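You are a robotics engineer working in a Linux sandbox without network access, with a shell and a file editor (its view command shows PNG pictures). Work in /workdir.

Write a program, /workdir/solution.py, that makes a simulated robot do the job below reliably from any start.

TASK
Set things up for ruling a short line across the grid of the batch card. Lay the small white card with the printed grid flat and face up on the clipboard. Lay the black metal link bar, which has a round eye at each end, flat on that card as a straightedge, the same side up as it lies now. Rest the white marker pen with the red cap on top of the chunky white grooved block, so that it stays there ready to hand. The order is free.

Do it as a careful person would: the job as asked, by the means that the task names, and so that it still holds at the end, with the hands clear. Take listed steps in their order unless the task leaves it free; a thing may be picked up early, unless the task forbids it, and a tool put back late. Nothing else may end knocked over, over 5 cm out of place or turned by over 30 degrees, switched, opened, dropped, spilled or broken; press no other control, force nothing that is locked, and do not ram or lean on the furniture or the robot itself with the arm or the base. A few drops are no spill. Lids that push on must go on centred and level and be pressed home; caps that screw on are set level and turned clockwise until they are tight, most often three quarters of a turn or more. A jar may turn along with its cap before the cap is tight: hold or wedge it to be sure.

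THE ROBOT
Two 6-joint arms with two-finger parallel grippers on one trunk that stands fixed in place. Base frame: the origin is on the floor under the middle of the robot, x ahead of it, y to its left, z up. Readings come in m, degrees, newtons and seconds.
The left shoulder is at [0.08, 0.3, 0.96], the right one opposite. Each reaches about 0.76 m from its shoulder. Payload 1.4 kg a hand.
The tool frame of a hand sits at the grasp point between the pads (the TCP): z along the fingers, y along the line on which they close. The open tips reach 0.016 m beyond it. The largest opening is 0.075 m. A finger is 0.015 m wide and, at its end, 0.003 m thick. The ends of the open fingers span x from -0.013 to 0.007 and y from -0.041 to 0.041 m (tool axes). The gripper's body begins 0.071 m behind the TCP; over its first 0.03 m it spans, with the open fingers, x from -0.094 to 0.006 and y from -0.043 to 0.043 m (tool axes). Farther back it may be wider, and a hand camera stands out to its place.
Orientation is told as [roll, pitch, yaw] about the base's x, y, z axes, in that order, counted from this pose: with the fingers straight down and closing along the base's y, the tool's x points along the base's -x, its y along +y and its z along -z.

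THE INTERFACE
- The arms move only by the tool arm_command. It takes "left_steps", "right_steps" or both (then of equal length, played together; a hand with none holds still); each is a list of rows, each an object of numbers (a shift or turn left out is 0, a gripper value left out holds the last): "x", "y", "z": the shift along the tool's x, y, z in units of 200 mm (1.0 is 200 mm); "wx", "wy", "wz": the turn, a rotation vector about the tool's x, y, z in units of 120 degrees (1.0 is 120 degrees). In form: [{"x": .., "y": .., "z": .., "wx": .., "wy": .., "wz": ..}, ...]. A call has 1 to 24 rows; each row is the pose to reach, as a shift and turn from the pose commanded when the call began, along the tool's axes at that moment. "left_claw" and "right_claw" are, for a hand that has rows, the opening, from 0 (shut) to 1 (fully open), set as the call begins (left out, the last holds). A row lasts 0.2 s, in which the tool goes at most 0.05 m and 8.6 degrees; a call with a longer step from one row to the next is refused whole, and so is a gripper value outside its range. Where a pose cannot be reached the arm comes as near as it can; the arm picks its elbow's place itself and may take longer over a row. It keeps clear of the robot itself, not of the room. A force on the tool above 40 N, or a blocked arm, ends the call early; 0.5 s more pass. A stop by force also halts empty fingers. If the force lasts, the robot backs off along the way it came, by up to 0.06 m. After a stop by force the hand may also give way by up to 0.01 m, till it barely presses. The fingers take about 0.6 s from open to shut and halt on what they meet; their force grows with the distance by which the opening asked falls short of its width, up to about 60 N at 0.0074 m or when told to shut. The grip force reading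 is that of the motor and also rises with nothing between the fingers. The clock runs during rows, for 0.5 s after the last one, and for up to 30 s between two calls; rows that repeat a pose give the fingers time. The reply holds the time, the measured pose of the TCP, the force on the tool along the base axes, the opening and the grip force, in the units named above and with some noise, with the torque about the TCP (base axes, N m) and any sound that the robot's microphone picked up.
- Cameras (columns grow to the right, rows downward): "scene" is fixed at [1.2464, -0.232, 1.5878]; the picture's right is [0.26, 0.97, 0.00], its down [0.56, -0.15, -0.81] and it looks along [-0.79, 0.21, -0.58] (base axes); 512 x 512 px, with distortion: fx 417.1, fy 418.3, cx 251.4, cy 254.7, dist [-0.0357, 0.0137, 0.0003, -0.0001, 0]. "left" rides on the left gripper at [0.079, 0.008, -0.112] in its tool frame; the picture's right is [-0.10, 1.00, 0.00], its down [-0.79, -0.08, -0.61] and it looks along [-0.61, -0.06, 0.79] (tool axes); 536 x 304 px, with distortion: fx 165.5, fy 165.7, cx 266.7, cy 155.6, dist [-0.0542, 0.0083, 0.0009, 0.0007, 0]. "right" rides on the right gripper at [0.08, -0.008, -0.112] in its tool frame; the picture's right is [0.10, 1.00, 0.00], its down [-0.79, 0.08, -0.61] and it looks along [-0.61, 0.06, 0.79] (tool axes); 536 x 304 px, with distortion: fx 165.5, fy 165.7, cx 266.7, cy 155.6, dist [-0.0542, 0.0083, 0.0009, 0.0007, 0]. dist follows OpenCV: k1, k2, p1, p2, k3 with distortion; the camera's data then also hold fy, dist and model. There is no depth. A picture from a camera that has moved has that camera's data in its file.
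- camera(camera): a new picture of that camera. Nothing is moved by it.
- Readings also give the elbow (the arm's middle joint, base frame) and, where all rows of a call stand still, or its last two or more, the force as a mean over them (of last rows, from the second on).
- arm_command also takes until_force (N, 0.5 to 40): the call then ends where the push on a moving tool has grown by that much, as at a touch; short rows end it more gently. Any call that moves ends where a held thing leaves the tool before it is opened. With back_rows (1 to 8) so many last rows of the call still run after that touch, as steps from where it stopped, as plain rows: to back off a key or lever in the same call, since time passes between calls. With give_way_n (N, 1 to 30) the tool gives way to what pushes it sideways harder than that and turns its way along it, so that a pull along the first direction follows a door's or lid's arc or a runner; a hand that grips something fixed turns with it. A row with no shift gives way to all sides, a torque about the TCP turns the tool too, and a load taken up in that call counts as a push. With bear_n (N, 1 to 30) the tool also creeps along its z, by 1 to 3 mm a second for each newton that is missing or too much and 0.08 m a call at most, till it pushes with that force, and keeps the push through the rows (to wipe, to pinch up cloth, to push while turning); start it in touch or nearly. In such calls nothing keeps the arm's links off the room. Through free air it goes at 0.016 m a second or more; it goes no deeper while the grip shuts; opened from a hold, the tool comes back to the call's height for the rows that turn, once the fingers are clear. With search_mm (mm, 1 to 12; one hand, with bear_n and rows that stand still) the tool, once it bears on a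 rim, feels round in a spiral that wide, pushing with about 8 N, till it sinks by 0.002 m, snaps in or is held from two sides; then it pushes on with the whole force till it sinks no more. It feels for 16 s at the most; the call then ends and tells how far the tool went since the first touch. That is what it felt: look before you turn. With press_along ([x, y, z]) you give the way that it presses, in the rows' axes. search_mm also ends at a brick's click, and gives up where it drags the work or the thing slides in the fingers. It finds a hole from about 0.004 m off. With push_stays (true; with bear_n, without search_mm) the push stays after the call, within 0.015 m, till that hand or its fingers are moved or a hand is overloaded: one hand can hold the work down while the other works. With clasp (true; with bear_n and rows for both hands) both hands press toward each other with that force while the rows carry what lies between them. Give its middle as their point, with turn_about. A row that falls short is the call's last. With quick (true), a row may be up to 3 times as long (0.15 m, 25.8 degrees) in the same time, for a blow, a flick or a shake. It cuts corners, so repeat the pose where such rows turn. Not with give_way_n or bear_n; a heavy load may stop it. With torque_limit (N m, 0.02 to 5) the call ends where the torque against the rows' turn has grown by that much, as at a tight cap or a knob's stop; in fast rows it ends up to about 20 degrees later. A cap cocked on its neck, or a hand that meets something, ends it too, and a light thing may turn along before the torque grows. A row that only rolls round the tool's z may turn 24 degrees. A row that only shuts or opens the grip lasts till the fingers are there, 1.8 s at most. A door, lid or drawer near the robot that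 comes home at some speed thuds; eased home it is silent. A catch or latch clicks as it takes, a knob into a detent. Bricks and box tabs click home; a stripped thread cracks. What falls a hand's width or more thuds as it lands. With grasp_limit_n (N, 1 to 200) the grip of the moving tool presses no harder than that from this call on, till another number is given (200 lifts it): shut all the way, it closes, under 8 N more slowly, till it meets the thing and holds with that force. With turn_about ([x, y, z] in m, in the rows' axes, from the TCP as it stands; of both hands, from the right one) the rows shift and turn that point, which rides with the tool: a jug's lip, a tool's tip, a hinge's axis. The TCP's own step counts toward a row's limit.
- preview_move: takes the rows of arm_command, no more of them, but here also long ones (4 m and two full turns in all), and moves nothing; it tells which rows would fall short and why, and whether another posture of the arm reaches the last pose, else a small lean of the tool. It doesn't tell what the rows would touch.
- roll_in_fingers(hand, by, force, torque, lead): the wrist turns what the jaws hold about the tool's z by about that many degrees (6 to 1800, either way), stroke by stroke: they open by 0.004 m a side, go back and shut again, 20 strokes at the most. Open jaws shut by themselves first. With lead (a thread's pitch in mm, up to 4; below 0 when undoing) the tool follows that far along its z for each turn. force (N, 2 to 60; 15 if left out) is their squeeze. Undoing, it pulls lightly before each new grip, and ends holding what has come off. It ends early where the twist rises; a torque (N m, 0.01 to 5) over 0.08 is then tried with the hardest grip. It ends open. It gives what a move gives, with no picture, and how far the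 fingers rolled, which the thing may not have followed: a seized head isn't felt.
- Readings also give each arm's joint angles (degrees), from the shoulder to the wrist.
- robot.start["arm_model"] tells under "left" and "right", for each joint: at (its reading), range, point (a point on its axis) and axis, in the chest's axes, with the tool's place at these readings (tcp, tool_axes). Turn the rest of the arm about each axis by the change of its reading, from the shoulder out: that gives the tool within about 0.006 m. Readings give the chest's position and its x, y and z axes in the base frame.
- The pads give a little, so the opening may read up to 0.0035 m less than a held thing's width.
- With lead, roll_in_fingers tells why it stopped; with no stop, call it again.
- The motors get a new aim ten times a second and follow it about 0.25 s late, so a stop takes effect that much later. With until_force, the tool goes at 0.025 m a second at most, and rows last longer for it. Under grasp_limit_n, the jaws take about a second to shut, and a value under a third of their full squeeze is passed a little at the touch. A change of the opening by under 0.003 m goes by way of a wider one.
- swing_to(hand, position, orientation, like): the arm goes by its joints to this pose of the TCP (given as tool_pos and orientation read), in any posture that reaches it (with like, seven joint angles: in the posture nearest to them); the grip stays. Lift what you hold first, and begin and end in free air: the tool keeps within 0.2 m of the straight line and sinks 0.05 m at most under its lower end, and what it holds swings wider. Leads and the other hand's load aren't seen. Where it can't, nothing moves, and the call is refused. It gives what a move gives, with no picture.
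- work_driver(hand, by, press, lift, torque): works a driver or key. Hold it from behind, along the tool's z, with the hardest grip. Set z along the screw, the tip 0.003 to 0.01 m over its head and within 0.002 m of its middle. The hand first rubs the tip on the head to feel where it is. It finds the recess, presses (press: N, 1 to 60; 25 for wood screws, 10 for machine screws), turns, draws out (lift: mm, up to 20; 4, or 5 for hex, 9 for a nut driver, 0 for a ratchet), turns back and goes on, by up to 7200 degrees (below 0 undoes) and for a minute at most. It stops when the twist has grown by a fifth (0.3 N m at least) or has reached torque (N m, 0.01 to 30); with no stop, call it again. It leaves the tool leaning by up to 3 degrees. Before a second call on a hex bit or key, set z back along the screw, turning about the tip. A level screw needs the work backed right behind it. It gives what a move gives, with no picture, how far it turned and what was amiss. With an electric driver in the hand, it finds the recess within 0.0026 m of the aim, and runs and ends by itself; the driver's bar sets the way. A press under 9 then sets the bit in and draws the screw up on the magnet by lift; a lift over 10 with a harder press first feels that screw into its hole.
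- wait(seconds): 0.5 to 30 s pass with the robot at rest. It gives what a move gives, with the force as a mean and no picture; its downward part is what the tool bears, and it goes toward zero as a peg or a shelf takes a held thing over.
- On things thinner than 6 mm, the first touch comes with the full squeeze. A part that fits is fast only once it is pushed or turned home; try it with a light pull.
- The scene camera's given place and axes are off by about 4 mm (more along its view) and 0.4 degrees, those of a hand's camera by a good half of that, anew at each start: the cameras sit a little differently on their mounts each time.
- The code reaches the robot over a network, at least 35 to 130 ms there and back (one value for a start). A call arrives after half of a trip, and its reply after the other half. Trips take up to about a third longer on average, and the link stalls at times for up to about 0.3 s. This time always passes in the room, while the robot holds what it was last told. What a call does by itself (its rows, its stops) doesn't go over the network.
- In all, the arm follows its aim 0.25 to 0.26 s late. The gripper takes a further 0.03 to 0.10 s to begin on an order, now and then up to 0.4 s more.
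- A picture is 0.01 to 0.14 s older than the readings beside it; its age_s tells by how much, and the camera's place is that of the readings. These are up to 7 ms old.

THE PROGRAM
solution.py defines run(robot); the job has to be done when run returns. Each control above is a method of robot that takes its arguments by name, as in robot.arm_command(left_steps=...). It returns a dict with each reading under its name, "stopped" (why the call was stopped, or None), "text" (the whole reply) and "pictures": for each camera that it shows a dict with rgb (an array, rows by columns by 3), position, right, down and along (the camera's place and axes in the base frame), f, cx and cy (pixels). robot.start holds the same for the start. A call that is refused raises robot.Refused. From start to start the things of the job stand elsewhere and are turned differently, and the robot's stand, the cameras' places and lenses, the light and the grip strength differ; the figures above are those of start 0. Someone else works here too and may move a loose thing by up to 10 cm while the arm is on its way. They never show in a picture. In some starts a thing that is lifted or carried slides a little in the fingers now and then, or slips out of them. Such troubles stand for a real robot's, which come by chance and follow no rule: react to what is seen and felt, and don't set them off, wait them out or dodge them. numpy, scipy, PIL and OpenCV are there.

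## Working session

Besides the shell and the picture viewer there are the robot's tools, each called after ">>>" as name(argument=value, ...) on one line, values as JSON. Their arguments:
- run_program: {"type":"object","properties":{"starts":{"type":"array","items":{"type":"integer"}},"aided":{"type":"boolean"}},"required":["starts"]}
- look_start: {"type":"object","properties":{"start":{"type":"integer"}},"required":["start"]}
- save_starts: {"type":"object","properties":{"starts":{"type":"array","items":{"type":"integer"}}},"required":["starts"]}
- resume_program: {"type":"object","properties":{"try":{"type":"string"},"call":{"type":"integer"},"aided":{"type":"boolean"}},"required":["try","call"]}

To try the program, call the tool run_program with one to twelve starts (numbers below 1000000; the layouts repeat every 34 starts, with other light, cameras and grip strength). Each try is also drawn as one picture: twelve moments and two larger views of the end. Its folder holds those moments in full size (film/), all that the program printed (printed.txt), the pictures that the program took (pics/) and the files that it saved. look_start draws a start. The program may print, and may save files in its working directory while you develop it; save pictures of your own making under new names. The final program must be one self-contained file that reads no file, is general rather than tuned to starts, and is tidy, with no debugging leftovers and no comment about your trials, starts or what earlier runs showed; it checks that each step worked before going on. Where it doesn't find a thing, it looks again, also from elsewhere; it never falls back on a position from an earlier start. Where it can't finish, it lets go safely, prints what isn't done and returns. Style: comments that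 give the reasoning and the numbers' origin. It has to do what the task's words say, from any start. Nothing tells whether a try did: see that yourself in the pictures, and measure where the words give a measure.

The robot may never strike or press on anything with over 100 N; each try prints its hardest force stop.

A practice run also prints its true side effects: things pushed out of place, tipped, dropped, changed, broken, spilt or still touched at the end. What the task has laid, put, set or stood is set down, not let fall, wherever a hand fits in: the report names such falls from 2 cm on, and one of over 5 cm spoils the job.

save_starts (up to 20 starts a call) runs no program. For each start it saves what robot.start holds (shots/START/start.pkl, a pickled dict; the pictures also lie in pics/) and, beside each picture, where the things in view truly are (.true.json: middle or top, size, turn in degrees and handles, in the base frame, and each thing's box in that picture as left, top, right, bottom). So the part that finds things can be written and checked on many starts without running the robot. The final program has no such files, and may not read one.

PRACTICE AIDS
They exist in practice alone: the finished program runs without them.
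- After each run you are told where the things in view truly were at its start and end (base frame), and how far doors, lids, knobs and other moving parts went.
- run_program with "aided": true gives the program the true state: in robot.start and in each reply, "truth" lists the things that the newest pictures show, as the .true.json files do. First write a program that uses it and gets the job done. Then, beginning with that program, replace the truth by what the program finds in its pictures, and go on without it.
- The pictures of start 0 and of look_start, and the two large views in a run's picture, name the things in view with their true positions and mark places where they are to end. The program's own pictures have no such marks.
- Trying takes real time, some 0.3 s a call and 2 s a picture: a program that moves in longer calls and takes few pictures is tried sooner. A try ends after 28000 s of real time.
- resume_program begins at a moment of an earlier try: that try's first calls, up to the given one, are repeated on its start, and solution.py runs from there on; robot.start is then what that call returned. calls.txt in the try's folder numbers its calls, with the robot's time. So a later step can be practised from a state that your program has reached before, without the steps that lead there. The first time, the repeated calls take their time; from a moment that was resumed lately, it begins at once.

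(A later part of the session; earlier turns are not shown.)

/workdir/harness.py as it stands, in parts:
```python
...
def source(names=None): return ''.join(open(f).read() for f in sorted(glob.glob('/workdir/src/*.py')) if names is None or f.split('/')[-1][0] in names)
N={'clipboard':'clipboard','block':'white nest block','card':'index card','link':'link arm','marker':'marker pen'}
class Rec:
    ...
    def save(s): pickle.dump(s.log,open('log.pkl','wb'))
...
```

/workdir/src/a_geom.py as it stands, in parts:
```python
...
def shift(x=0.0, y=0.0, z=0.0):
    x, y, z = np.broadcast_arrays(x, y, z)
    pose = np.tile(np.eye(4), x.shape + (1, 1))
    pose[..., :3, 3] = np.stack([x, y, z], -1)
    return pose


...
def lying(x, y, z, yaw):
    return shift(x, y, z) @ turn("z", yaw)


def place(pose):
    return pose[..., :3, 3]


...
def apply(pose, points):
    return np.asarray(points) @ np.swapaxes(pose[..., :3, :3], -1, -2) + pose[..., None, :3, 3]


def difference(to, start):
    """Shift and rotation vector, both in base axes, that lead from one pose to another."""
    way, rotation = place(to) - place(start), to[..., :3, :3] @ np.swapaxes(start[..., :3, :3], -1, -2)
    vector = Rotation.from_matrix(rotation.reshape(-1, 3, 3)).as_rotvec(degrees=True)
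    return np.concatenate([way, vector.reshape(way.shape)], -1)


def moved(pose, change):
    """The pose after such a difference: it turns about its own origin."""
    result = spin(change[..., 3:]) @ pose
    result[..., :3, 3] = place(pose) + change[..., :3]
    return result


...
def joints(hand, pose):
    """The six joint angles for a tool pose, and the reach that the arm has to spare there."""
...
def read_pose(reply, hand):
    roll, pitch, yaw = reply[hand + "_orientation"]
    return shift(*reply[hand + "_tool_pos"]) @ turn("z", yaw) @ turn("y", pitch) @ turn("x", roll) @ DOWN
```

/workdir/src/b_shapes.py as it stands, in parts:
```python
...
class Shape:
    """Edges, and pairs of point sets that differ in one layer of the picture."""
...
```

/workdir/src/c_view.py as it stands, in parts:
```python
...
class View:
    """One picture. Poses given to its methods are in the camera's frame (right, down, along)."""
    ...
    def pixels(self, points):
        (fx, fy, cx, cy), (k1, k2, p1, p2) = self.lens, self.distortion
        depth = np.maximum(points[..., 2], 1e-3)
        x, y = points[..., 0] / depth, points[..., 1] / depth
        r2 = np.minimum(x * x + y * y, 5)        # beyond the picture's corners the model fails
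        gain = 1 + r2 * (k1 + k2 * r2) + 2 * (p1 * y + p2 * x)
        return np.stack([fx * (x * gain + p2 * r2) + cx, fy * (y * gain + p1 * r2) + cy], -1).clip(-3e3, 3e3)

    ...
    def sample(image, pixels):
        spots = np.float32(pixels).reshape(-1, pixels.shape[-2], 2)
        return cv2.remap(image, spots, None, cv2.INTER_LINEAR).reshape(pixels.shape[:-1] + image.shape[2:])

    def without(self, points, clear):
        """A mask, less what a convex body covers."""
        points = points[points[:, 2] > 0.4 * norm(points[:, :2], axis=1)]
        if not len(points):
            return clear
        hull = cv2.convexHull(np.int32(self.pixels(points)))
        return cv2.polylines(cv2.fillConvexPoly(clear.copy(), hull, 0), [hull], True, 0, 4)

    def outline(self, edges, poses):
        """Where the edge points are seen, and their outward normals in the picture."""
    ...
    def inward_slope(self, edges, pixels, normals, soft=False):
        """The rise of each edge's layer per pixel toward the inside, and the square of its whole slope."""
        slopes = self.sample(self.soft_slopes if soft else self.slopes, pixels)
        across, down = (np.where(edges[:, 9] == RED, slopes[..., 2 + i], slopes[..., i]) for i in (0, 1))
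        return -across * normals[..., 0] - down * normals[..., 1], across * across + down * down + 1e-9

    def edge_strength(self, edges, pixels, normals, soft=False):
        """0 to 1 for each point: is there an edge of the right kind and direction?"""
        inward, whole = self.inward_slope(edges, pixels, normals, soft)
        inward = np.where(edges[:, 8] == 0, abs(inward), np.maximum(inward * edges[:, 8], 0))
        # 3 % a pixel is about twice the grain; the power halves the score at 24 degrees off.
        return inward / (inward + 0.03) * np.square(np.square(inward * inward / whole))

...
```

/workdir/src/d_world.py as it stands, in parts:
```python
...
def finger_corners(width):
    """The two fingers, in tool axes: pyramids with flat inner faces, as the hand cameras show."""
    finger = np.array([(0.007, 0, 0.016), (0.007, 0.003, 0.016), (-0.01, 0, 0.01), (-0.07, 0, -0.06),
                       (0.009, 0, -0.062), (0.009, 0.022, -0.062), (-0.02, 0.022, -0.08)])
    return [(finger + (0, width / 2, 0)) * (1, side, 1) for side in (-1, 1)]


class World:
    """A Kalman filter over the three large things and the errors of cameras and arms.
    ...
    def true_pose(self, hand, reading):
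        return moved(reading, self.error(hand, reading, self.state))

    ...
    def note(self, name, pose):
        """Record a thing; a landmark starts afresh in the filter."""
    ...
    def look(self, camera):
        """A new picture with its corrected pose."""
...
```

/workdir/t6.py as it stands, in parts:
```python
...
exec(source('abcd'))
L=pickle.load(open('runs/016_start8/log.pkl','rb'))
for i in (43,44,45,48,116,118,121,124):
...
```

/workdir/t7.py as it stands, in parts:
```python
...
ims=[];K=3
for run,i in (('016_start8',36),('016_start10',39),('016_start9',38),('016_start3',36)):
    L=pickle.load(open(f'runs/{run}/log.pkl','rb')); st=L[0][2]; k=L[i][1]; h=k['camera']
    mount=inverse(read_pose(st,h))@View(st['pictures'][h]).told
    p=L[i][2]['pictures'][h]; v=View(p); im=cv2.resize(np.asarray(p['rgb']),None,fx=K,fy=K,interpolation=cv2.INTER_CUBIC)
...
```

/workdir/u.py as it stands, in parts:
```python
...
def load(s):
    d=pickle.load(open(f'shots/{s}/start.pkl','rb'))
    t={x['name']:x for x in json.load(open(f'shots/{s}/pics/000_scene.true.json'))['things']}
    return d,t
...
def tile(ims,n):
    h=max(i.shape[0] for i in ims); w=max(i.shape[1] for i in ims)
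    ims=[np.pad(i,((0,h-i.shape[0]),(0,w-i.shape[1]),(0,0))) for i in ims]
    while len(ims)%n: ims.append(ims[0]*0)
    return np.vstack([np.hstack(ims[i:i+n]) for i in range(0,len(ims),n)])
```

View /workdir/v/a.png

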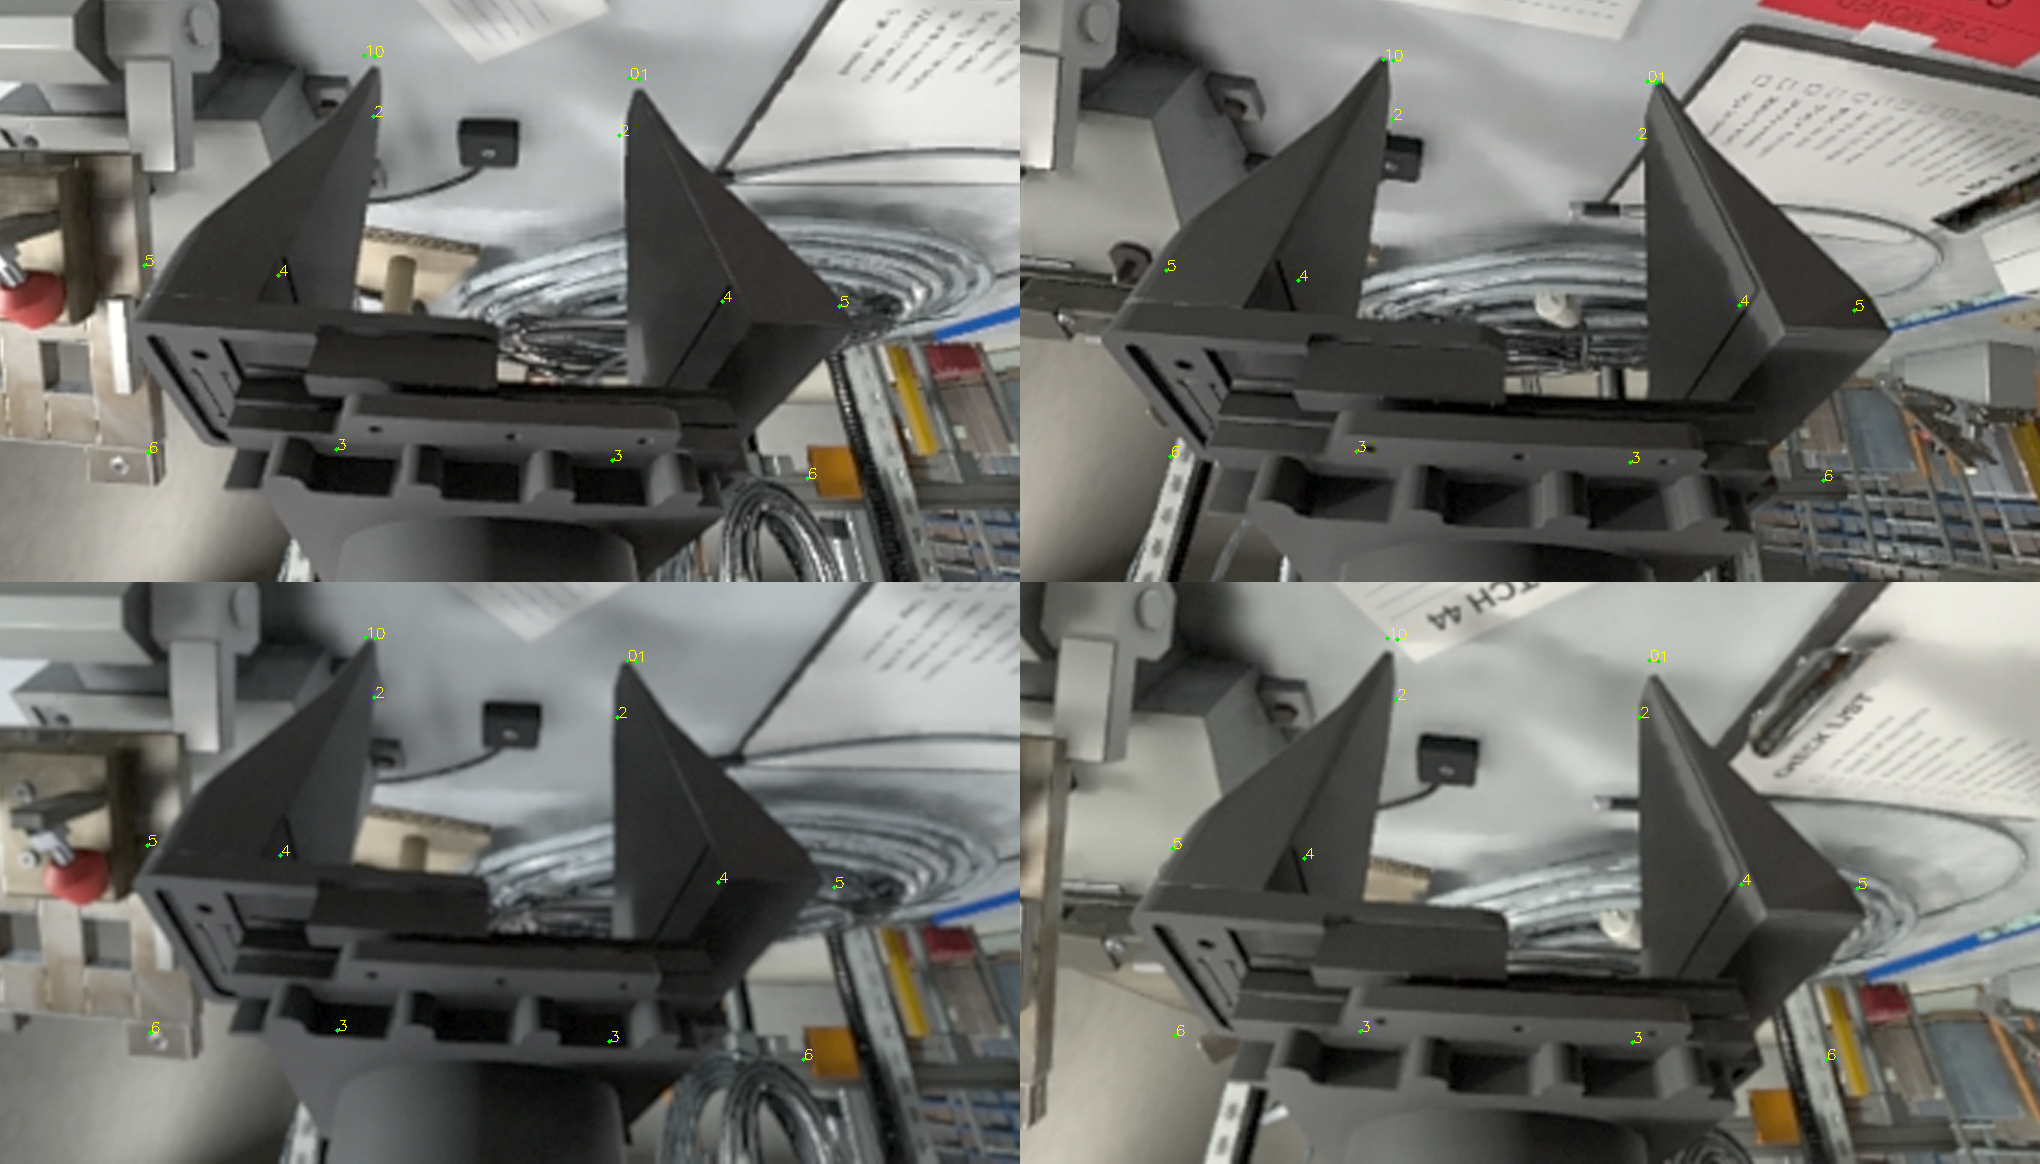

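```bash
cd /workdir && cat > t8.py <<'E'
from harness import *
exec(source('abcd'))
from u import save,tile
from scipy.optimize import differential_evolution
ims=[];K=3
for run,i in (('016_start8',123),('016_start10',49)):
    L=pickle.load(open(f'runs/{run}/log.pkl','rb')); st=L[0][2]; k=L[i][1]; h=k['camera']
    T={}
    for e in L[:i+1]: T.update({t['name']:t for t in e[2].get('truth',[])})
    mount=inverse(read_pose(st,h))@View(st['pictures'][h]).told
    p=L[i][2]['pictures'][h]; v=View(p); im=cv2.resize(np.asarray(p['rgb']),None,fx=K,fy=K,interpolation=cv2.INTER_CUBIC)
    for f in finger_corners(k['width']): v.clear=v.without(apply(inverse(mount),f),v.clear)
    c=T['index card']; print('tag-bench',np.subtract(T['red tag']['centre'],place(k['things']['bench']))*1000)
    P={'card':lying(*c['centre'][:2],.9,c['yaw']),'bench':k['things']['bench'],'clipboard':k['things']['clipboard']}
    def cost(x):
        cam=inverse(moved(k['pose'],x.T[:,:6])); s=0
        for n,q in P.items():
            q=q if n!='card' else shift(*x[6:8])@q
            px,nr=v.outline(SHAPES[n].edges,cam@q); e=SHAPES[n].edges
            s=s+((v.edge_strength(e,px,nr,True)+v.edge_strength(e,px,nr)-.3)*v.sample(v.clear,px)).sum(-1)*(.4 if n=='clipboard' else 1)
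        return -s
    r=differential_evolution(cost,[(-.03,.03)]*3+[(-6,6)]*3+[(-.004,.004)]*2,vectorized=True,popsize=60,maxiter=300,seed=1,updating='deferred')
    print(run,r.x*([1000]*3+[1]*3+[1000]*2),r.fun,cost(np.zeros((8,1))))
    cam=moved(k['pose'],r.x[:6]); P['card']=shift(*r.x[6:8])@P['card']
    for n,q in P.items():
        for z in v.outline(SHAPES[n].edges,inverse(cam)@q)[0]: cv2.circle(im,tuple(np.int32((z+.5)*K).tolist()),2,(0,255,0),-1)
    for f in finger_corners(k['width']):
        print(apply(inverse(P['bench'])@cam@inverse(mount),f[:3])*1000)
        for z in v.pixels(apply(inverse(mount),f[:3])): cv2.circle(im,tuple(np.int32((z+.5)*K).tolist()),2,(255,0,0),-1)
    ims.append(im[::-1,::-1][:,400:1200])
save('v/a.png',tile(ims,2))
E
python3 t8.py
```

```text
tag-bench [  -6.1 -502.4  -21. ]
016_start8 [ 27.8 -27.8 -22.9   0.6  -3.6   4.5   2.8  -3.7] -70.597916 [-18.5]
[[  22.5 -718.6   16.5]
 [  22.9 -718.5   19.4]
 [  13.8 -702.8   17.4]]
[[  14.1 -720.   -37.5]
 [  13.7 -720.1  -40.4]
 [   5.4 -704.2  -36.6]]
tag-bench [  -6.5 -505.7  -21. ]
016_start10 [-1.4 -2.1  3.2 -0.2  0.4 -0.1  3.3 -3.2] -68.32008 [-61.7]
[[   0.8 -706.    35. ]
 [   1.4 -706.1   37.9]
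 [  -3.4 -688.5   36.3]]
[[ -10.5 -704.7  -18.9]
 [ -11.1 -704.7  -21.9]
 [ -14.7 -687.2  -17.6]]
```

View /workdir/v/a.png

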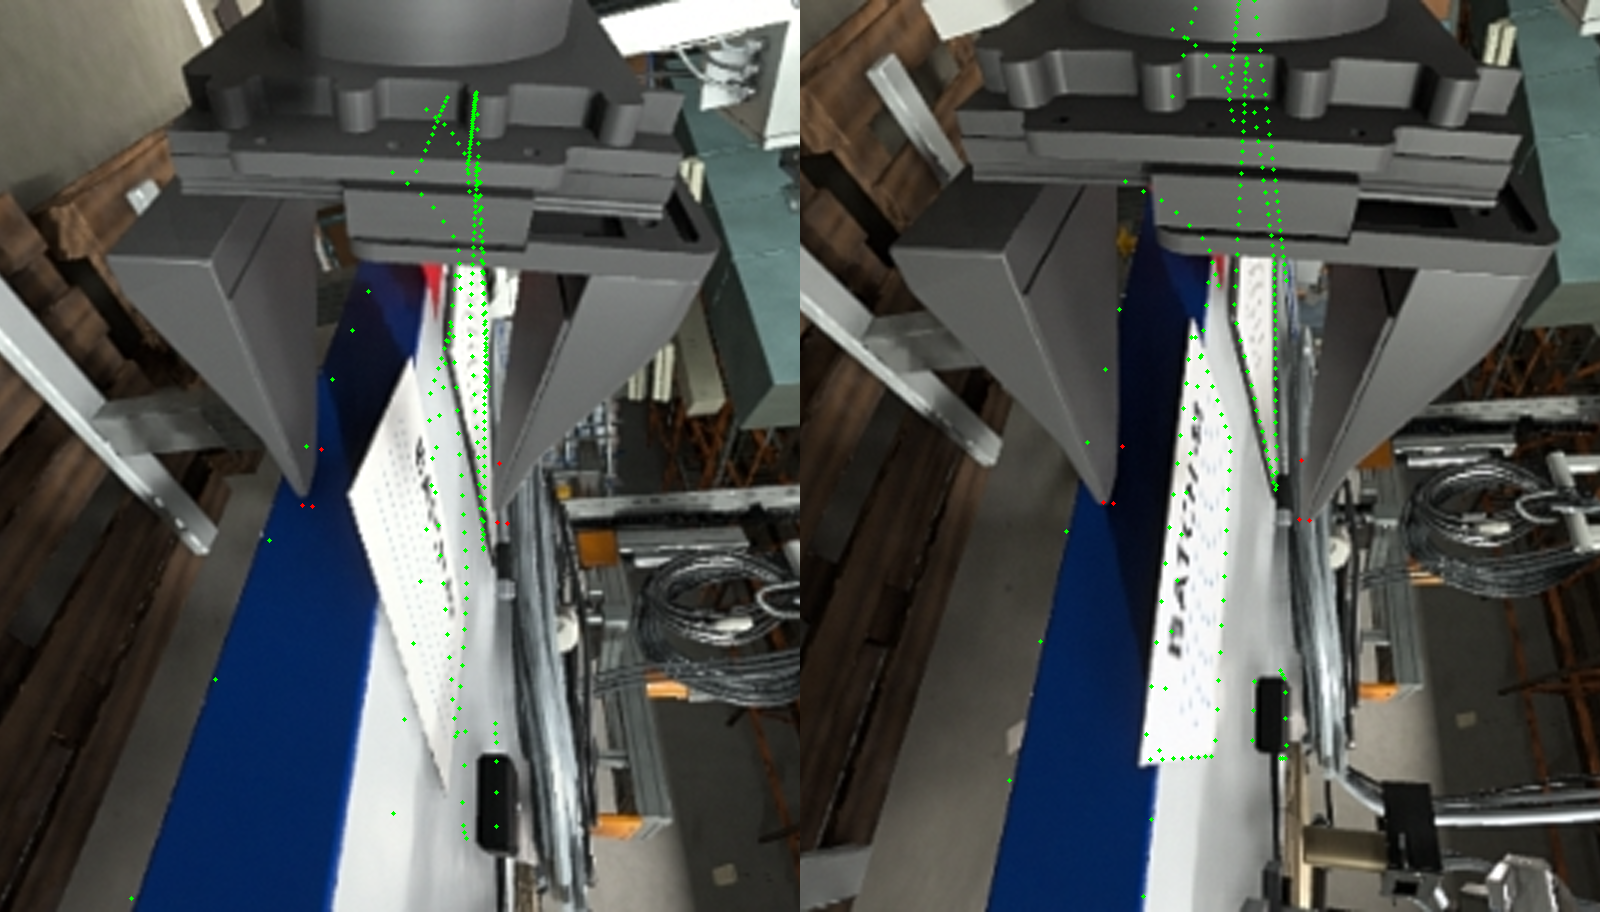

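```bash
cd /workdir && cat > t9.py <<'E'
from harness import *
exec(source('abcd'))
from scipy.optimize import least_squares
L=pickle.load(open(f'runs/016_start8/log.pkl','rb')); i=123; st=L[0][2]; k=L[i][1]; h='right'
T={}
for e in L[:i+1]: T.update({t['name']:t for t in e[2].get('truth',[])})
mount=inverse(read_pose(st,h))@View(st['pictures'][h]).told
v=View(L[i][2]['pictures'][h]); c=T['index card']; print(c,[t['name'] for t in L[i][2]['truth']])
def px(p): p=np.array(p,float); return np.stack([535-((p[...,0]+400+.5)/3-.5),303-((p[...,1]+.5)/3-.5)],-1)
card=apply(lying(*c['centre'][:2],.9015,c['yaw']),[(-.0635,-.038,0),(-.0635,.038,0),(.0635,-.038,0)]); print(card)
def dl(cam,a,b,pts):
    q=v.pixels(apply(cam,np.linspace(a,b,3000))); d=norm(q[:,None]-px(pts),axis=2); j=d.argmin(0); t=q[np.minimum(j+1,2999)]-q[j-1]; t/=norm(t,axis=1)[:,None]; e=px(pts)-q[j]; return e[:,0]*t[:,1]-e[:,1]*t[:,0]
def res(x):
    cam=inverse(moved(k['pose'],x[:6]*np.repeat([.001,1],3))); f=.4995+x[6]/1000
    return np.r_[(v.pixels(apply(cam,card))-px([(348,493),(411,358),(446,797)])).ravel(),dl(cam,(f,-.6,.9),(f,.2,.9),[(376,620),(334,908)]),dl(cam,(f,-.6,.8614),(f,.2,.8614),[(265,530),(138,905),(358,265)]),x[3:6]/2,x[6]/2]
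r=least_squares(res,np.zeros(7)+.1,diff_step=1e-2); print(r.x,r.fun)
cam=moved(k['pose'],r.x[:6]*np.repeat([.001,1],3))
for f in finger_corners(k['width']): print(apply(cam@inverse(mount),f[:3])*1000)
E
python3 t9.py
```

```text
{'name': 'index card', 'centre': [0.54, -0.292, 0.901], 'size': [0.127, 0.076, 0.002], 'yaw': -16.0, 'tilt': 0, 'foot_top_z': [0.9, 0.902]} ['index card', 'clipboard', 'link arm', 'marker pen', 'white nest block', 'red tag', 'round sensor connector', 'near fixture clamp', 'near fixture swing stop', 'sensor lead', 'black link arm bush', 'white plug']
[[ 0.5 -0.3  0.9]
 [ 0.5 -0.2  0.9]
 [ 0.6 -0.3  0.9]]
[18.2  4.7 -1.3  0.7  1.9  0.2  1.2] [-0.4 -0.3  0.6  0.1 -0.1  0.2  0.4 -0.1 -0.1 -0.4  0.2  0.4  0.9  0.1  0.6]
[[ 515.3 -287.5  926.9]
 [ 516.  -287.5  929.8]
 [ 508.  -271.2  928.6]]
[[ 501.8 -288.   874. ]
 [ 501.  -288.1  871.1]
 [ 494.5 -271.6  875.7]]
```

```bash
cd /workdir && cat rep.py; ls v/*.pkl; cat > t6.py <<'E'
from harness import *
exec(source('abcd'))
L=pickle.load(open(f'runs/{sys.argv[1]}/log.pkl','rb')); st=L[0][2]
for i,(n,k,r) in enumerate(L):
    if n=='camera' and k['camera']==sys.argv[2] and i<int(sys.argv[3]):
        h=k['camera']; told=View(r['pictures'][h]).told; mount=inverse(read_pose(st,h))@View(st['pictures'][h]).told
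        rd=told@inverse(mount); d=difference(k['pose']@inverse(mount),rd)
        print(i,round(k['fit'],2),joints(h,rd)[0].round(),d[:3]*1000,d[3:],'tool',rd[:3,:3].T@d[:3]*1000,rd[:3,:3].T@d[3:])
E
python3 t6.py 016_start8 right 150
```

```text
# rep.py name rundirs...: re-register all pictures of aided runs with the present code -> v/name.pkl
import os; os.environ['OMP_NUM_THREADS']=os.environ['OPENBLAS_NUM_THREADS']='1'
from harness import *
exec(source('abcd')); cv2.setNumThreads(1)
from multiprocessing import Pool
class R:
    def camera(s,camera): return s.r
    def wait(s,seconds): return s.last
def one(r):
    L=pickle.load(open(r+'/log.pkl','rb')); rb=R(); rb.last=rb.start=L[0][2]; w=World(rb); D=[]; T={}
    for i,(n,k,rep) in enumerate(L):
        T.update({t['name']:t for t in rep.get('truth',[])})
        if n=='arm_command': rb.last=w.reply=rep
        if n=='camera' and 'block' in k['things'] and i<150:
            if not w.things:
                for m in('bench','clipboard','block'): w.note(m,k['things'][m])
            c=k['camera']; rb.r=rep; v=w.look(c); f=[f[0] for f in k['finds']]
            D.append(dict(tag=f"{r.split('start')[1]}.{i}",cam=c,pic=rep['pictures'][c],pose=v.pose,clear=v.clear>0,things=dict(w.things),T=dict(T),finds=f,width=k['width'],mount=w.mounts.get(c),fit=v.fit,old=k['fit']))
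    return D
with Pool(2) as p: D=sum(p.map(one,sys.argv[2:]),[])
pickle.dump(D,open(f'v/{sys.argv[1]}.pkl','wb')); print(len(D),np.percentile([[d['old'],d['fit']] for d in D],[2,5,10,50],axis=0).T.round(2).tolist())
v/ds0.pkl
v/ds1.pkl
v/g.pkl
v/res.pkl
v/x.pkl
8 0.59 [12. 37. 51. 67. -1.  3.] [ -0.7  -9.6 -14.3] [-1.5  4.3 -0.5] tool [ 8.1 -9.4 12. ] [0.9 4.5 0.1]
11 0.6 [ 8. 37. 57. 55. -2. 78.] [ -6.3  -3.5 -23.5] [ 0.4  3.9 -0.2] tool [  1.6 -18.2  16.4] [3.6 1.5 0.6]
15 0.63 [ 14.  37.  51.  64.  -1. -75.] [ -4.3  -4.3 -18.5] [-1.9  2.5 -0.9] tool [ 6.1 11.9 14.1] [-2.4  2.2  0.2]
18 0.65 [-4. 33. 56. 62.  1. -1.] [ -3.9  -0.9 -15.6] [-0.4  4.5 -0.6] tool [10.8 -1.1 11.9] [0.8 4.5 0.2]
21 0.57 [-5. 44. 49. 57.  1. -0.] [ -5.6   1.  -15. ] [-0.3  4.6 -0.5] tool [12.4  0.5 10.1] [0.8 4.6 0.2]
28 0.63 [-5. 35. 73. 38.  2. -1.] [ -3.8   1.  -13.5] [-0.3  4.7 -0.9] tool [10.7  0.4  9.2] [1.1 4.7 0.5]
31 0.61 [-6. 30. 82. 35.  2. -1.] [ -3.8   0.3 -13.2] [-0.3  4.7 -0.9] tool [10.5 -0.2  8.9] [1.1 4.6 0.5]
36 0.66 [-3. 35. 52. 68.  1.  1.] [ -4.3  -1.5 -14. ] [-0.4  4.6 -0.8] tool [ 9.7 -2.  10.9] [1.1 4.5 0.5]
39 0.43 [  5.  -4. 158. -53. -40.  99.] [ -1.2  -3.3 -16.2] [0.7 3.1 0.8] tool [ -3.7 -15.8   3.4] [ 2.9  0.5 -1.3]
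42 0.38 [  5.  18. 162. -79. -40.  99.] [ -3.2  -2.7 -20.6] [0.7 3.2 1. ] tool [ -4.6 -20.4   2.1] [ 3.1  0.7 -1.4]
50 0.43 [  5.  20. 156. -74. -41.  98.] [ -2.3  -2.9 -19.3] [0.3 3.4 0.7] tool [ -3.8 -19.1   2.9] [ 2.9  0.4 -1.9]
54 0.47 [  5.  10. 152. -51. -43.  98.] [ -3.7  -3.1 -18.6] [0.4 3.4 0.6] tool [ -2.7 -18.6   4.2] [ 2.8  0.4 -1.9]
57 0.46 [  5.   6. 151. -46. -42.  99.] [ -1.8  -2.9 -17.9] [0.6 3.3 0.6] tool [ -1.6 -17.4   5.3] [ 2.9  0.5 -1.7]
62 0.34 [  8.  47.  81. -15.  48.  69.] [ -1.6  -1.4 -19.8] [-0.8  4.1  0.7] tool [  1.8 -19.6   3.2] [2.8 1.7 2.8]
65 0.35 [  8.  47.  80. -14.  48.  69.] [ -1.7  -1.4 -19.8] [-0.8  4.1  0.7] tool [  1.8 -19.6   3.3] [2.8 1.7 2.8]
68 0.51 [12. 61. 33. 49. 30. 52.] [ -8.   -4.9 -20.6] [-1.6  4.7 -0. ] tool [  5.5 -20.4   8.2] [3.8 2.4 2.2]
71 0.51 [10. 54. 49. 43. 32. 48.] [ -2.8  -3.4 -18.9] [-1.6  4.8 -0.2] tool [  1.8 -16.4  10.1] [3.8 2.4 2.4]
75 0.65 [32. 40. 53. 45. -0.  2.] [  0.3 -10.3 -19.2] [-3.5  3.5 -1.2] tool [16.4 -9.5 10.8] [1.9 4.8 0.1]
78 0.65 [24. 41. 53. 47.  2. 85.] [ -2.8  -9.9 -19.8] [-1.9  4.6 -0.5] tool [ -6.8 -18.3  10.8] [5.  0.2 0.7]
82 0.5 [ 35.  41.  55.  43.  -2. -85.] [ -1.4 -10.9 -23.5] [-2.3  1.6 -1.3] tool [ 9.3 20.3 13.2] [-2.5  1.8  0.3]
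87 0.56 [ 5. 34. 57. 56.  1.  1.] [ -6.9  -1.3 -16.1] [-1.2  4.3 -1.1] tool [14.7 -1.1  9.5] [1.4 4.3 0.5]
90 0.56 [ 3. 45. 52. 44.  1. -1.] [ -8.6   0.4 -15.4] [-1.2  4.8 -1.4] tool [16.3  1.   6.6] [1.5 4.8 0.6]
97 0.48 [ 1. 34. 80. 21.  4. -2.] [ -8.1  -0.5 -15.3] [-0.8  4.7 -1.5] tool [16.5 -0.1  5.2] [1.4 4.7 0.8]
100 0.58 [-0. 24. 95. 17.  4. -3.] [ -5.   -1.8 -14.9] [-0.9  4.5 -1.2] tool [14.1 -1.6  7. ] [1.3 4.6 0.5]
103 0.57 [-0. 22. 98. 16.  4. -3.] [ -5.6  -1.2 -15.5] [-0.9  4.4 -1.2] tool [15.  -0.9  7. ] [1.3 4.4 0.5]
108 0.61 [-2. 32. 57. 66.  3. -3.] [ -7.9  -0.2 -12.2] [-0.7  4.5 -0.8] tool [12.2 -0.2  7.8] [0.9 4.5 0.6]
111 0.41 [ 10.  -7. 162. -55.  -4. -89.] [ -1.4  -3.7 -20.3] [-0.8  2.9 -1.2] tool [ 3.8 20.3  1.6] [-3.   1.3 -0.3]
114 0.28 [ 11.  18. 166. -84.  -4. -89.] [ -3.1  -4.  -18.8] [-0.7  2.8 -1.3] tool [ 3.8 19.1 -0.4] [-2.9  1.4 -0.2]
123 0.36 [ 10.  20. 158. -78.  -3. -89.] [ -2.2  -4.1 -18.6] [-1.   3.2 -1.3] tool [ 4.  18.8  0.4] [-3.3  1.4 -0.4]
127 0.5 [  8.  10. 144. -55.  -1. -89.] [  3.9  -3.7 -18.7] [-0.6  3.1 -1.4] tool [ 4.3 17.8  6.6] [-3.1  1.5 -0. ]
130 0.66 [ 50.  42.  81.  -6. -49. -66.] [  8.2 -12.3 -13.9] [-3.5  1.5 -0.8] tool [12.5 10.  12.5] [-1.3  1.9 -3.1]
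134 0.67 [ 50.  46.  82. -11. -50. -65.] [ 10.  -12.6 -13.4] [-3.7  1.7 -0.8] tool [12.8  9.  13.9] [-1.4  1.9 -3.4]
137 0.68 [ 50.  46.  82. -13. -51. -65.] [ 10.  -12.3 -13.6] [-3.8  1.8 -0.7] tool [12.5  9.2 13.9] [-1.4  1.9 -3.5]
140 0.67 [ 45.  60.  37.  50. -30. -48.] [  1.5 -15.8 -12.8] [-3.9  1.6 -0.3] tool [16.3  6.3 10.5] [-1.3  3.1 -2.5]
143 0.58 [ 48.  52.  52.  44. -31. -45.] [  4.2 -18.6 -11.4] [-4.1  1.4 -0.3] tool [18.9  2.9 11.3] [-1.1  3.3 -2.6]
147 0.64 [32. 40. 54. 43.  0.  2.] [ -2.8 -12.5 -20.1] [-3.3  3.4 -0.7] tool [20.  -9.7  8.6] [ 1.3  4.5 -0.2]
```

```bash
cd /workdir && cat > rep2.py <<'E'
# rep2.py 'old=>new;...' rundirs...: innovation of the filter under changed source
import os; os.environ['OMP_NUM_THREADS']=os.environ['OPENBLAS_NUM_THREADS']='1'
from harness import *
S=source('abcd')
for c in filter(None,sys.argv[1].split(';')):
    a,b=c.split('=>'); assert a in S,a; S=S.replace(a,b)
exec(S); cv2.setNumThreads(1)
from multiprocessing import Pool
class R:
    def camera(s,camera): return s.r
    def wait(s,seconds): return s.last
def one(r):
    L=pickle.load(open(r+'/log.pkl','rb')); rb=R(); rb.last=rb.start=L[0][2]; w=World(rb); D=[]; out=''
    for i,(n,k,rep) in enumerate(L):
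        if n=='arm_command': rb.last=w.reply=rep
        if n=='camera' and 'block' in k['things'] and i<int(os.environ.get('N',200)):
            if not w.things:
                for m in('bench','clipboard','block'): w.note(m,k['things'][m])
            c=k['camera']; rb.r=rep
            if c!='scene': rd=View(rep['pictures'][c]).told@inverse(w.mounts[c]); a=w.true_pose(c,rd)
            v=w.look(c)
            if c!='scene':
                d=difference(w.true_pose(c,rd),a); q=joints(c,rd)[0]; D.append((q[2]>130,v.fit,norm(d[:3])*1000,norm(d[3:])))
                if q[2]>130: out+=f' {i}:{v.fit:.2f}{np.int32(d[:3]*1000)}'
    return np.array(D),f"{r[5:]} {out}\n"+'\n'.join(f"    {h} T{w.state[w.SLOTS[h]][:3]} S{w.state[w.SLOTS[h]][3:6]*1000} J{w.state[w.SLOTS[h]][6:12]} M{w.state[w.SLOTS[h]][12:15]*1000}" for h in('left','right'))
with Pool(2) as p: X=p.map(one,sys.argv[2:])
if not os.environ.get('Q'):
    for _,t in X: print(t.replace('[ ','[').replace('  ',' '))
D=np.vstack([x[0] for x in X])
for m in(0,1): E=D[D[:,0]==m]; print('pinch' if m else 'other',len(E),'fit %.3f low %.3f'%(E[:,1].mean(),(E[:,1]<.4).mean()),'innov mm',np.percentile(E[:,2],[50,75,90]),'deg',np.percentile(E[:,3],[50,75,90]).round(2).tolist())
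E
R="runs/016_start2 runs/016_start3 runs/016_start7 runs/016_start8 runs/016_start9 runs/016_start10 runs/011_start1 runs/011_start4 runs/011_start5 runs/011_start6"
time Q=1 python3 rep2.py '' $R; python3 rep2.py '[0.5] * 6 + [0.002] * 3=>[2.5] * 6 + [0.004] * 3' $R
```

```text
other 389 fit 0.535 low 0.072 innov mm [1.9 3.4 5.1] deg [0.26, 0.49, 1.09]
pinch 45 fit 0.480 low 0.178 innov mm [1.2 1.8 3.6] deg [0.19, 0.35, 0.56]
016_start2 44:0.59[1 0 -1] 47:0.60[-1 0 2] 52:0.57[0 0 0] 56:0.51[0 0 0]
  left T[-0.  0. -0.8] S[1.7 1.7 -0. ] J[0.8 0.7 -0.8 1.8 -0.2 -0.1] M[1.4 1.7 -1.7]
  right T[0.4 -0.3 0.2] S[1.5 0.4 -0.1] J[-0.  0.1 0.1 0.3 0.1 1.1] M[-1.1 2.7 2.8]
016_start3 39:0.50[1 0 1] 42:0.48[-1 -1 2] 46:0.41[0 0 0] 50:0.47[0 0 0]
  left T[-0.7 -0.5 0.2] S[0.2 -1.8 0.9] J[0.3 -0.8 1. -0.1 -0.2 0.9] M[1.4 3.1 -1.5]
  right T[0.7 -0.2 -0.6] S[0.5 -1.3 1. ] J[-0.6 0.5 0.2 0.1 0.7 0.5] M[2.8 1.8 1.1]
016_start7 45:0.52[1 0 0] 48:0.47[0 0 1] 51:0.46[0 0 0] 55:0.46[0 0 0]
  left T[0.5 -0.8 -0.3] S[-1.2 -3. -0.6] J[0.8 -0.3 -0.2 -0.6 -1.  0.6] M[2.8 4.6 -1.7]
  right T[0.5 -0.1 -0.8] S[-0.2 1.2 0.2] J[-0.1 -0.2 0.8 0.1 -0.8 0.1] M[-0.9 1.4 2.8]
016_start8 39:0.51[1 0 -1] 42:0.47[0 0 0] 50:0.45[0 0 1] 54:0.55[0 0 0] 57:0.48[-1 0 0] 111:0.50[0 -1 -3] 114:0.53[0 0 1] 123:0.58[0 0 1] 127:0.45[0 0 0]
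  left T[0.2 -0.7 1.3] S[-8.3 1.6 -3.6] J[-0.6 -2.  1.1 -3.3 -0.8 0.9] M[4.3 -0. -1. ]
  right T[0.2 0.2 -0.1] S[8.2 -0.2 -2.8] J[-0.1 -0.  0.1 4.5 -1.2 0.2] M[0.4 -1.6 6.1]
016_start9 41:0.51[-2 0 0] 44:0.55[1 0 -1] 48:0.49[0 0 0] 52:0.54[0 0 0]
  left T[0.1 0.7 1.7] S[4.5 -0.6 1. ] J[-0.2 1.2 -0.9 3.1 2.7 1.4] M[6.  0.4 -2. ]
  right T[0.3 -0.4 0.4] S[-1.7 0.7 -1.5] J[0.3 -0.1 0.2 0.7 0.6 0.9] M[0.5 1.4 -2.1]
016_start10 42:0.52[0 0 0] 45:0.53[-1 0 2] 49:0.54[0 0 0] 53:0.57[-1 0 -1]
  left T[-0. -0.3 0.9] S[-3.2 0.1 0.4] J[0.1 0.1 -0.4 -1.7 0.  1.1] M[-1.5 2.1 -0.5]
  right T[0.2 -0.6 -0.4] S[0.1 0.5 -0.2] J[0.4 0.4 -0.6 -0.6 -0.7 0.2] M[-2.6 0.9 4.7]
011_start1 34:0.46[1 0 0] 36:0.61[-1 0 2] 40:0.61[0 0 0] 43:0.52[0 0 0]
  left T[0.1 0.6 0.3] S[5.1 -2.2 0.6] J[0.7 1.8 -1.8 4. -1.2 1.1] M[3.5 2. -0.2]
  right T[0.2 -0.6 -1.4] S[-4. -0.2 -0.4] J[-0.4 0.1 0.1 -1.5 1.1 -0.6] M[1.6 1.4 0.1]
011_start4 31:0.54[0 -1 -3] 33:0.45[1 0 0] 36:0.43[0 0 0] 39:0.49[0 0 0]
  left T[0.2 -0.4 2.2] S[-3.7 1.2 0.7] J[0.3 -0.1 -0.  0.5 -1.2 1.5] M[5.3 -0. -2.5]
  right T[0.3 -0. -0.3] S[5.5 2.7 -0.4] J[-0.6 0.4 -0.3 3.6 -0.5 0.6] M[0.2 1.7 2.7]
011_start5 31:0.35[0 1 0] 33:0.48[-1 0 1] 35:0.39[0 0 0] 38:0.55[-1 0 -1]
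  left T[0.4 -0.7 -0.6] S[-6.2 0.3 -2.3] J[0.4 0.4 -1.6 -2.6 -1.5 -0.6] M[3.  0.3 -1.3]
  right T[0.1 -0.5 -1.4] S[2.3 -0.3 -0.5] J[0.1 -0.1 0. -0.8 -0.9 -0.6] M[-1.5 0.7 -0.3]
011_start6 36:0.56[0 0 0] 38:0.52[0 0 1] 42:0.55[0 0 0] 45:0.53[-2 0 0]
  left T[0.3 -0.1 -3.1] S[5.7 1.2 1.6] J[0.8 1.7 -1.6 3.9 -1.8 -3. ] M[0.6 -3.9 0.8]
  right T[0.4 -0.7 0.3] S[-5. -3.8 -1.6] J[0.5 -0.4 0.2 -2.1 -1.3 1.1] M[1.4 2.5 -1.4]
other 389 fit 0.540 low 0.057 innov mm [2.  3.5 5.9] deg [0.26, 0.44, 1.12]
pinch 45 fit 0.508 low 0.044 innov mm [1.4 2.2 2.8] deg [0.24, 0.39, 0.66]
real	1m36.993s
user	2m39.342s
sys	0m3.553s
```

```bash
cd /workdir && cat > t10.py <<'E'
from harness import *
exec(source('abcd'))
from u import save,tile
from scipy.optimize import least_squares
D=[];keys=[]
for run in '016_start2 016_start3 016_start7 016_start8 016_start9 016_start10 011_start1 011_start4 011_start5 011_start6'.split():
    L=pickle.load(open(f'runs/{run}/log.pkl','rb')); st=L[0][2]; cnt={}
    for i,(n,k,r) in enumerate(L):
        if n=='camera' and k['camera']!='scene' and k['width']>.026:
            h=k['camera']; c=(h,round(k['width']/.02)); cnt[c]=cnt.get(c,0)+1
            if cnt[c]>3: continue
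            if (run,h) not in keys: keys.append((run,h))
            v=View(r['pictures'][h]); del v.layers,v.soft_layers,v.soft_slopes,v.clear
            D.append((keys.index((run,h)),v,inverse(inverse(read_pose(st,h))@View(st['pictures'][h]).told),min(k['width'],.075) if k['width']<.0735 else .075,r['pictures'][h]['rgb']))
print(len(D))
def edges(p,w):
    s=Shape(100); w=w*500
    o=[(p[0],w+p[1],12),(p[2],w+p[3],-40)]; i=[(p[4],w+p[5],-25),(p[6],w+p[7],6)]
    E=[]
    for sd in(1,-1):
        for a,b in (o,i):
            a,b=np.multiply(a,(1,sd,1)),np.multiply(b,(1,sd,1))
            if sd>0: a,b=b,a
            t=(b-a)/norm(b-a); E+=[[*q/1000,*t,0,0,-1,0] for q in np.linspace(a,b,10)]
    return np.array(E)
def outl(v,E,T):
    P=apply(T,E[:,:3]); n=np.cross(P,E[:,3:6]@T[:3,:3].T)[:,:2]; return v.pixels(P),n/norm(n,axis=1)[:,None]
x=np.r_[7,3.5,8,16,-40,0,-13,0,np.zeros(3*len(keys))]; x0=x.copy()
for catch in (9,6,4,3,2,2):
    obs=[]
    for j,v,T,w,_ in D:
        E=edges(x,w); px,n=outl(v,E,T@shift(*-x[8+3*j:11+3*j]/1000)); off=np.arange(-catch,catch+.1,.125)
        pr=px+off[:,None,None]*n; s=v.edge_strength(E,pr,n); st=abs(v.inward_slope(E,pr,n)[0])*s; b=st.argmax(0)
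        obs.append((px+off[b,None]*n,n,s[b,range(len(b))]))
    def res(x):
        return np.concatenate([((outl(v,edges(x,w),T@shift(*-x[8+3*j:11+3*j]/1000))[0]-o[0])*o[1]).sum(1)*o[2] for (j,v,T,w,_),o in zip(D,obs)]+[x[8:].reshape(-1,3).mean(0)*30,(x-x0)[:8]/20])
    r=least_squares(res,x,loss='cauchy',f_scale=catch/4,max_nfev=6); x=r.x; print(catch,x[:8],np.median(abs(r.fun)))
for k,m in zip(keys,x[8:].reshape(-1,3)): print(k,m)
ims=[]
for j,v,T,w,im in D[::14]:
    im=cv2.resize(im,None,fx=2,fy=2)
    for q in outl(v,edges(x,w),T@shift(*-x[8+3*j:11+3*j]/1000))[0]: cv2.circle(im,tuple(np.int32((q+.5)*2).tolist()),1,(0,255,0),-1)
    ims.append(im[240:480,320:760])
save('v/a.png',tile(ims,4))
E
time python3 t10.py
```

```text
170
9 [  4.2   1.8   5.7  17.1 -41.8   1.6 -14.7   0.2] 0.5272083789389259
6 [  5.1   1.4   5.5  17.8 -40.9   1.8 -14.2   0.3] 0.4044925047545751
4 [  5.1   1.2   5.4  18.  -41.2   1.9 -13.9   0.3] 0.36075193944510975
3 [  5.9   1.    6.   18.1 -40.6   1.9 -13.2   0.2] 0.33103632153423446
2 [  5.6   0.4   5.2  18.2 -41.2   1.9 -13.9   0.3] 0.30256590372200165
2 [  6.5  -0.8   5.   18.5 -41.3   1.9 -13.8   0.2] 0.27765656157847557
('016_start2', 'right') [-3.3  0.8 -0.6]
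('016_start2', 'left') [ 0.1  3.7 -2. ]
('016_start3', 'right') [0.4 0.7 2.4]
('016_start3', 'left') [ 0.2  2.8 -1.7]
('016_start7', 'right') [-4.  -0.4  1. ]
('016_start7', 'left') [-0.1  5.9 -1.6]
('016_start8', 'right') [ 0.7 -1.8  0.5]
('016_start8', 'left') [ 0.8 -1.6 -0.8]
('016_start9', 'right') [ 1.1  0.6 -3.8]
('016_start9', 'left') [ 2.3  0.  -2.4]
('016_start10', 'right') [-5.2 -0.   4.7]
('016_start10', 'left') [-4.8  1.9  2.4]
('011_start1', 'right') [-0.6  1.8  1.8]
('011_start1', 'left') [ 2.8  1.1 -1. ]
('011_start4', 'right') [-1.6  0.2  1.5]
('011_start4', 'left') [ 3.5 -2.5 -1.3]
('011_start5', 'right') [-1.5  2.2 -2.6]
('011_start5', 'left') [0.2 0.1 2.5]
('011_start6', 'right') [-1.5  1.6 -0.3]
('011_start6', 'left') [-1.4 -0.7  1.2]
real	1m25.543s
user	1m29.329s
sys	0m0.988s
```

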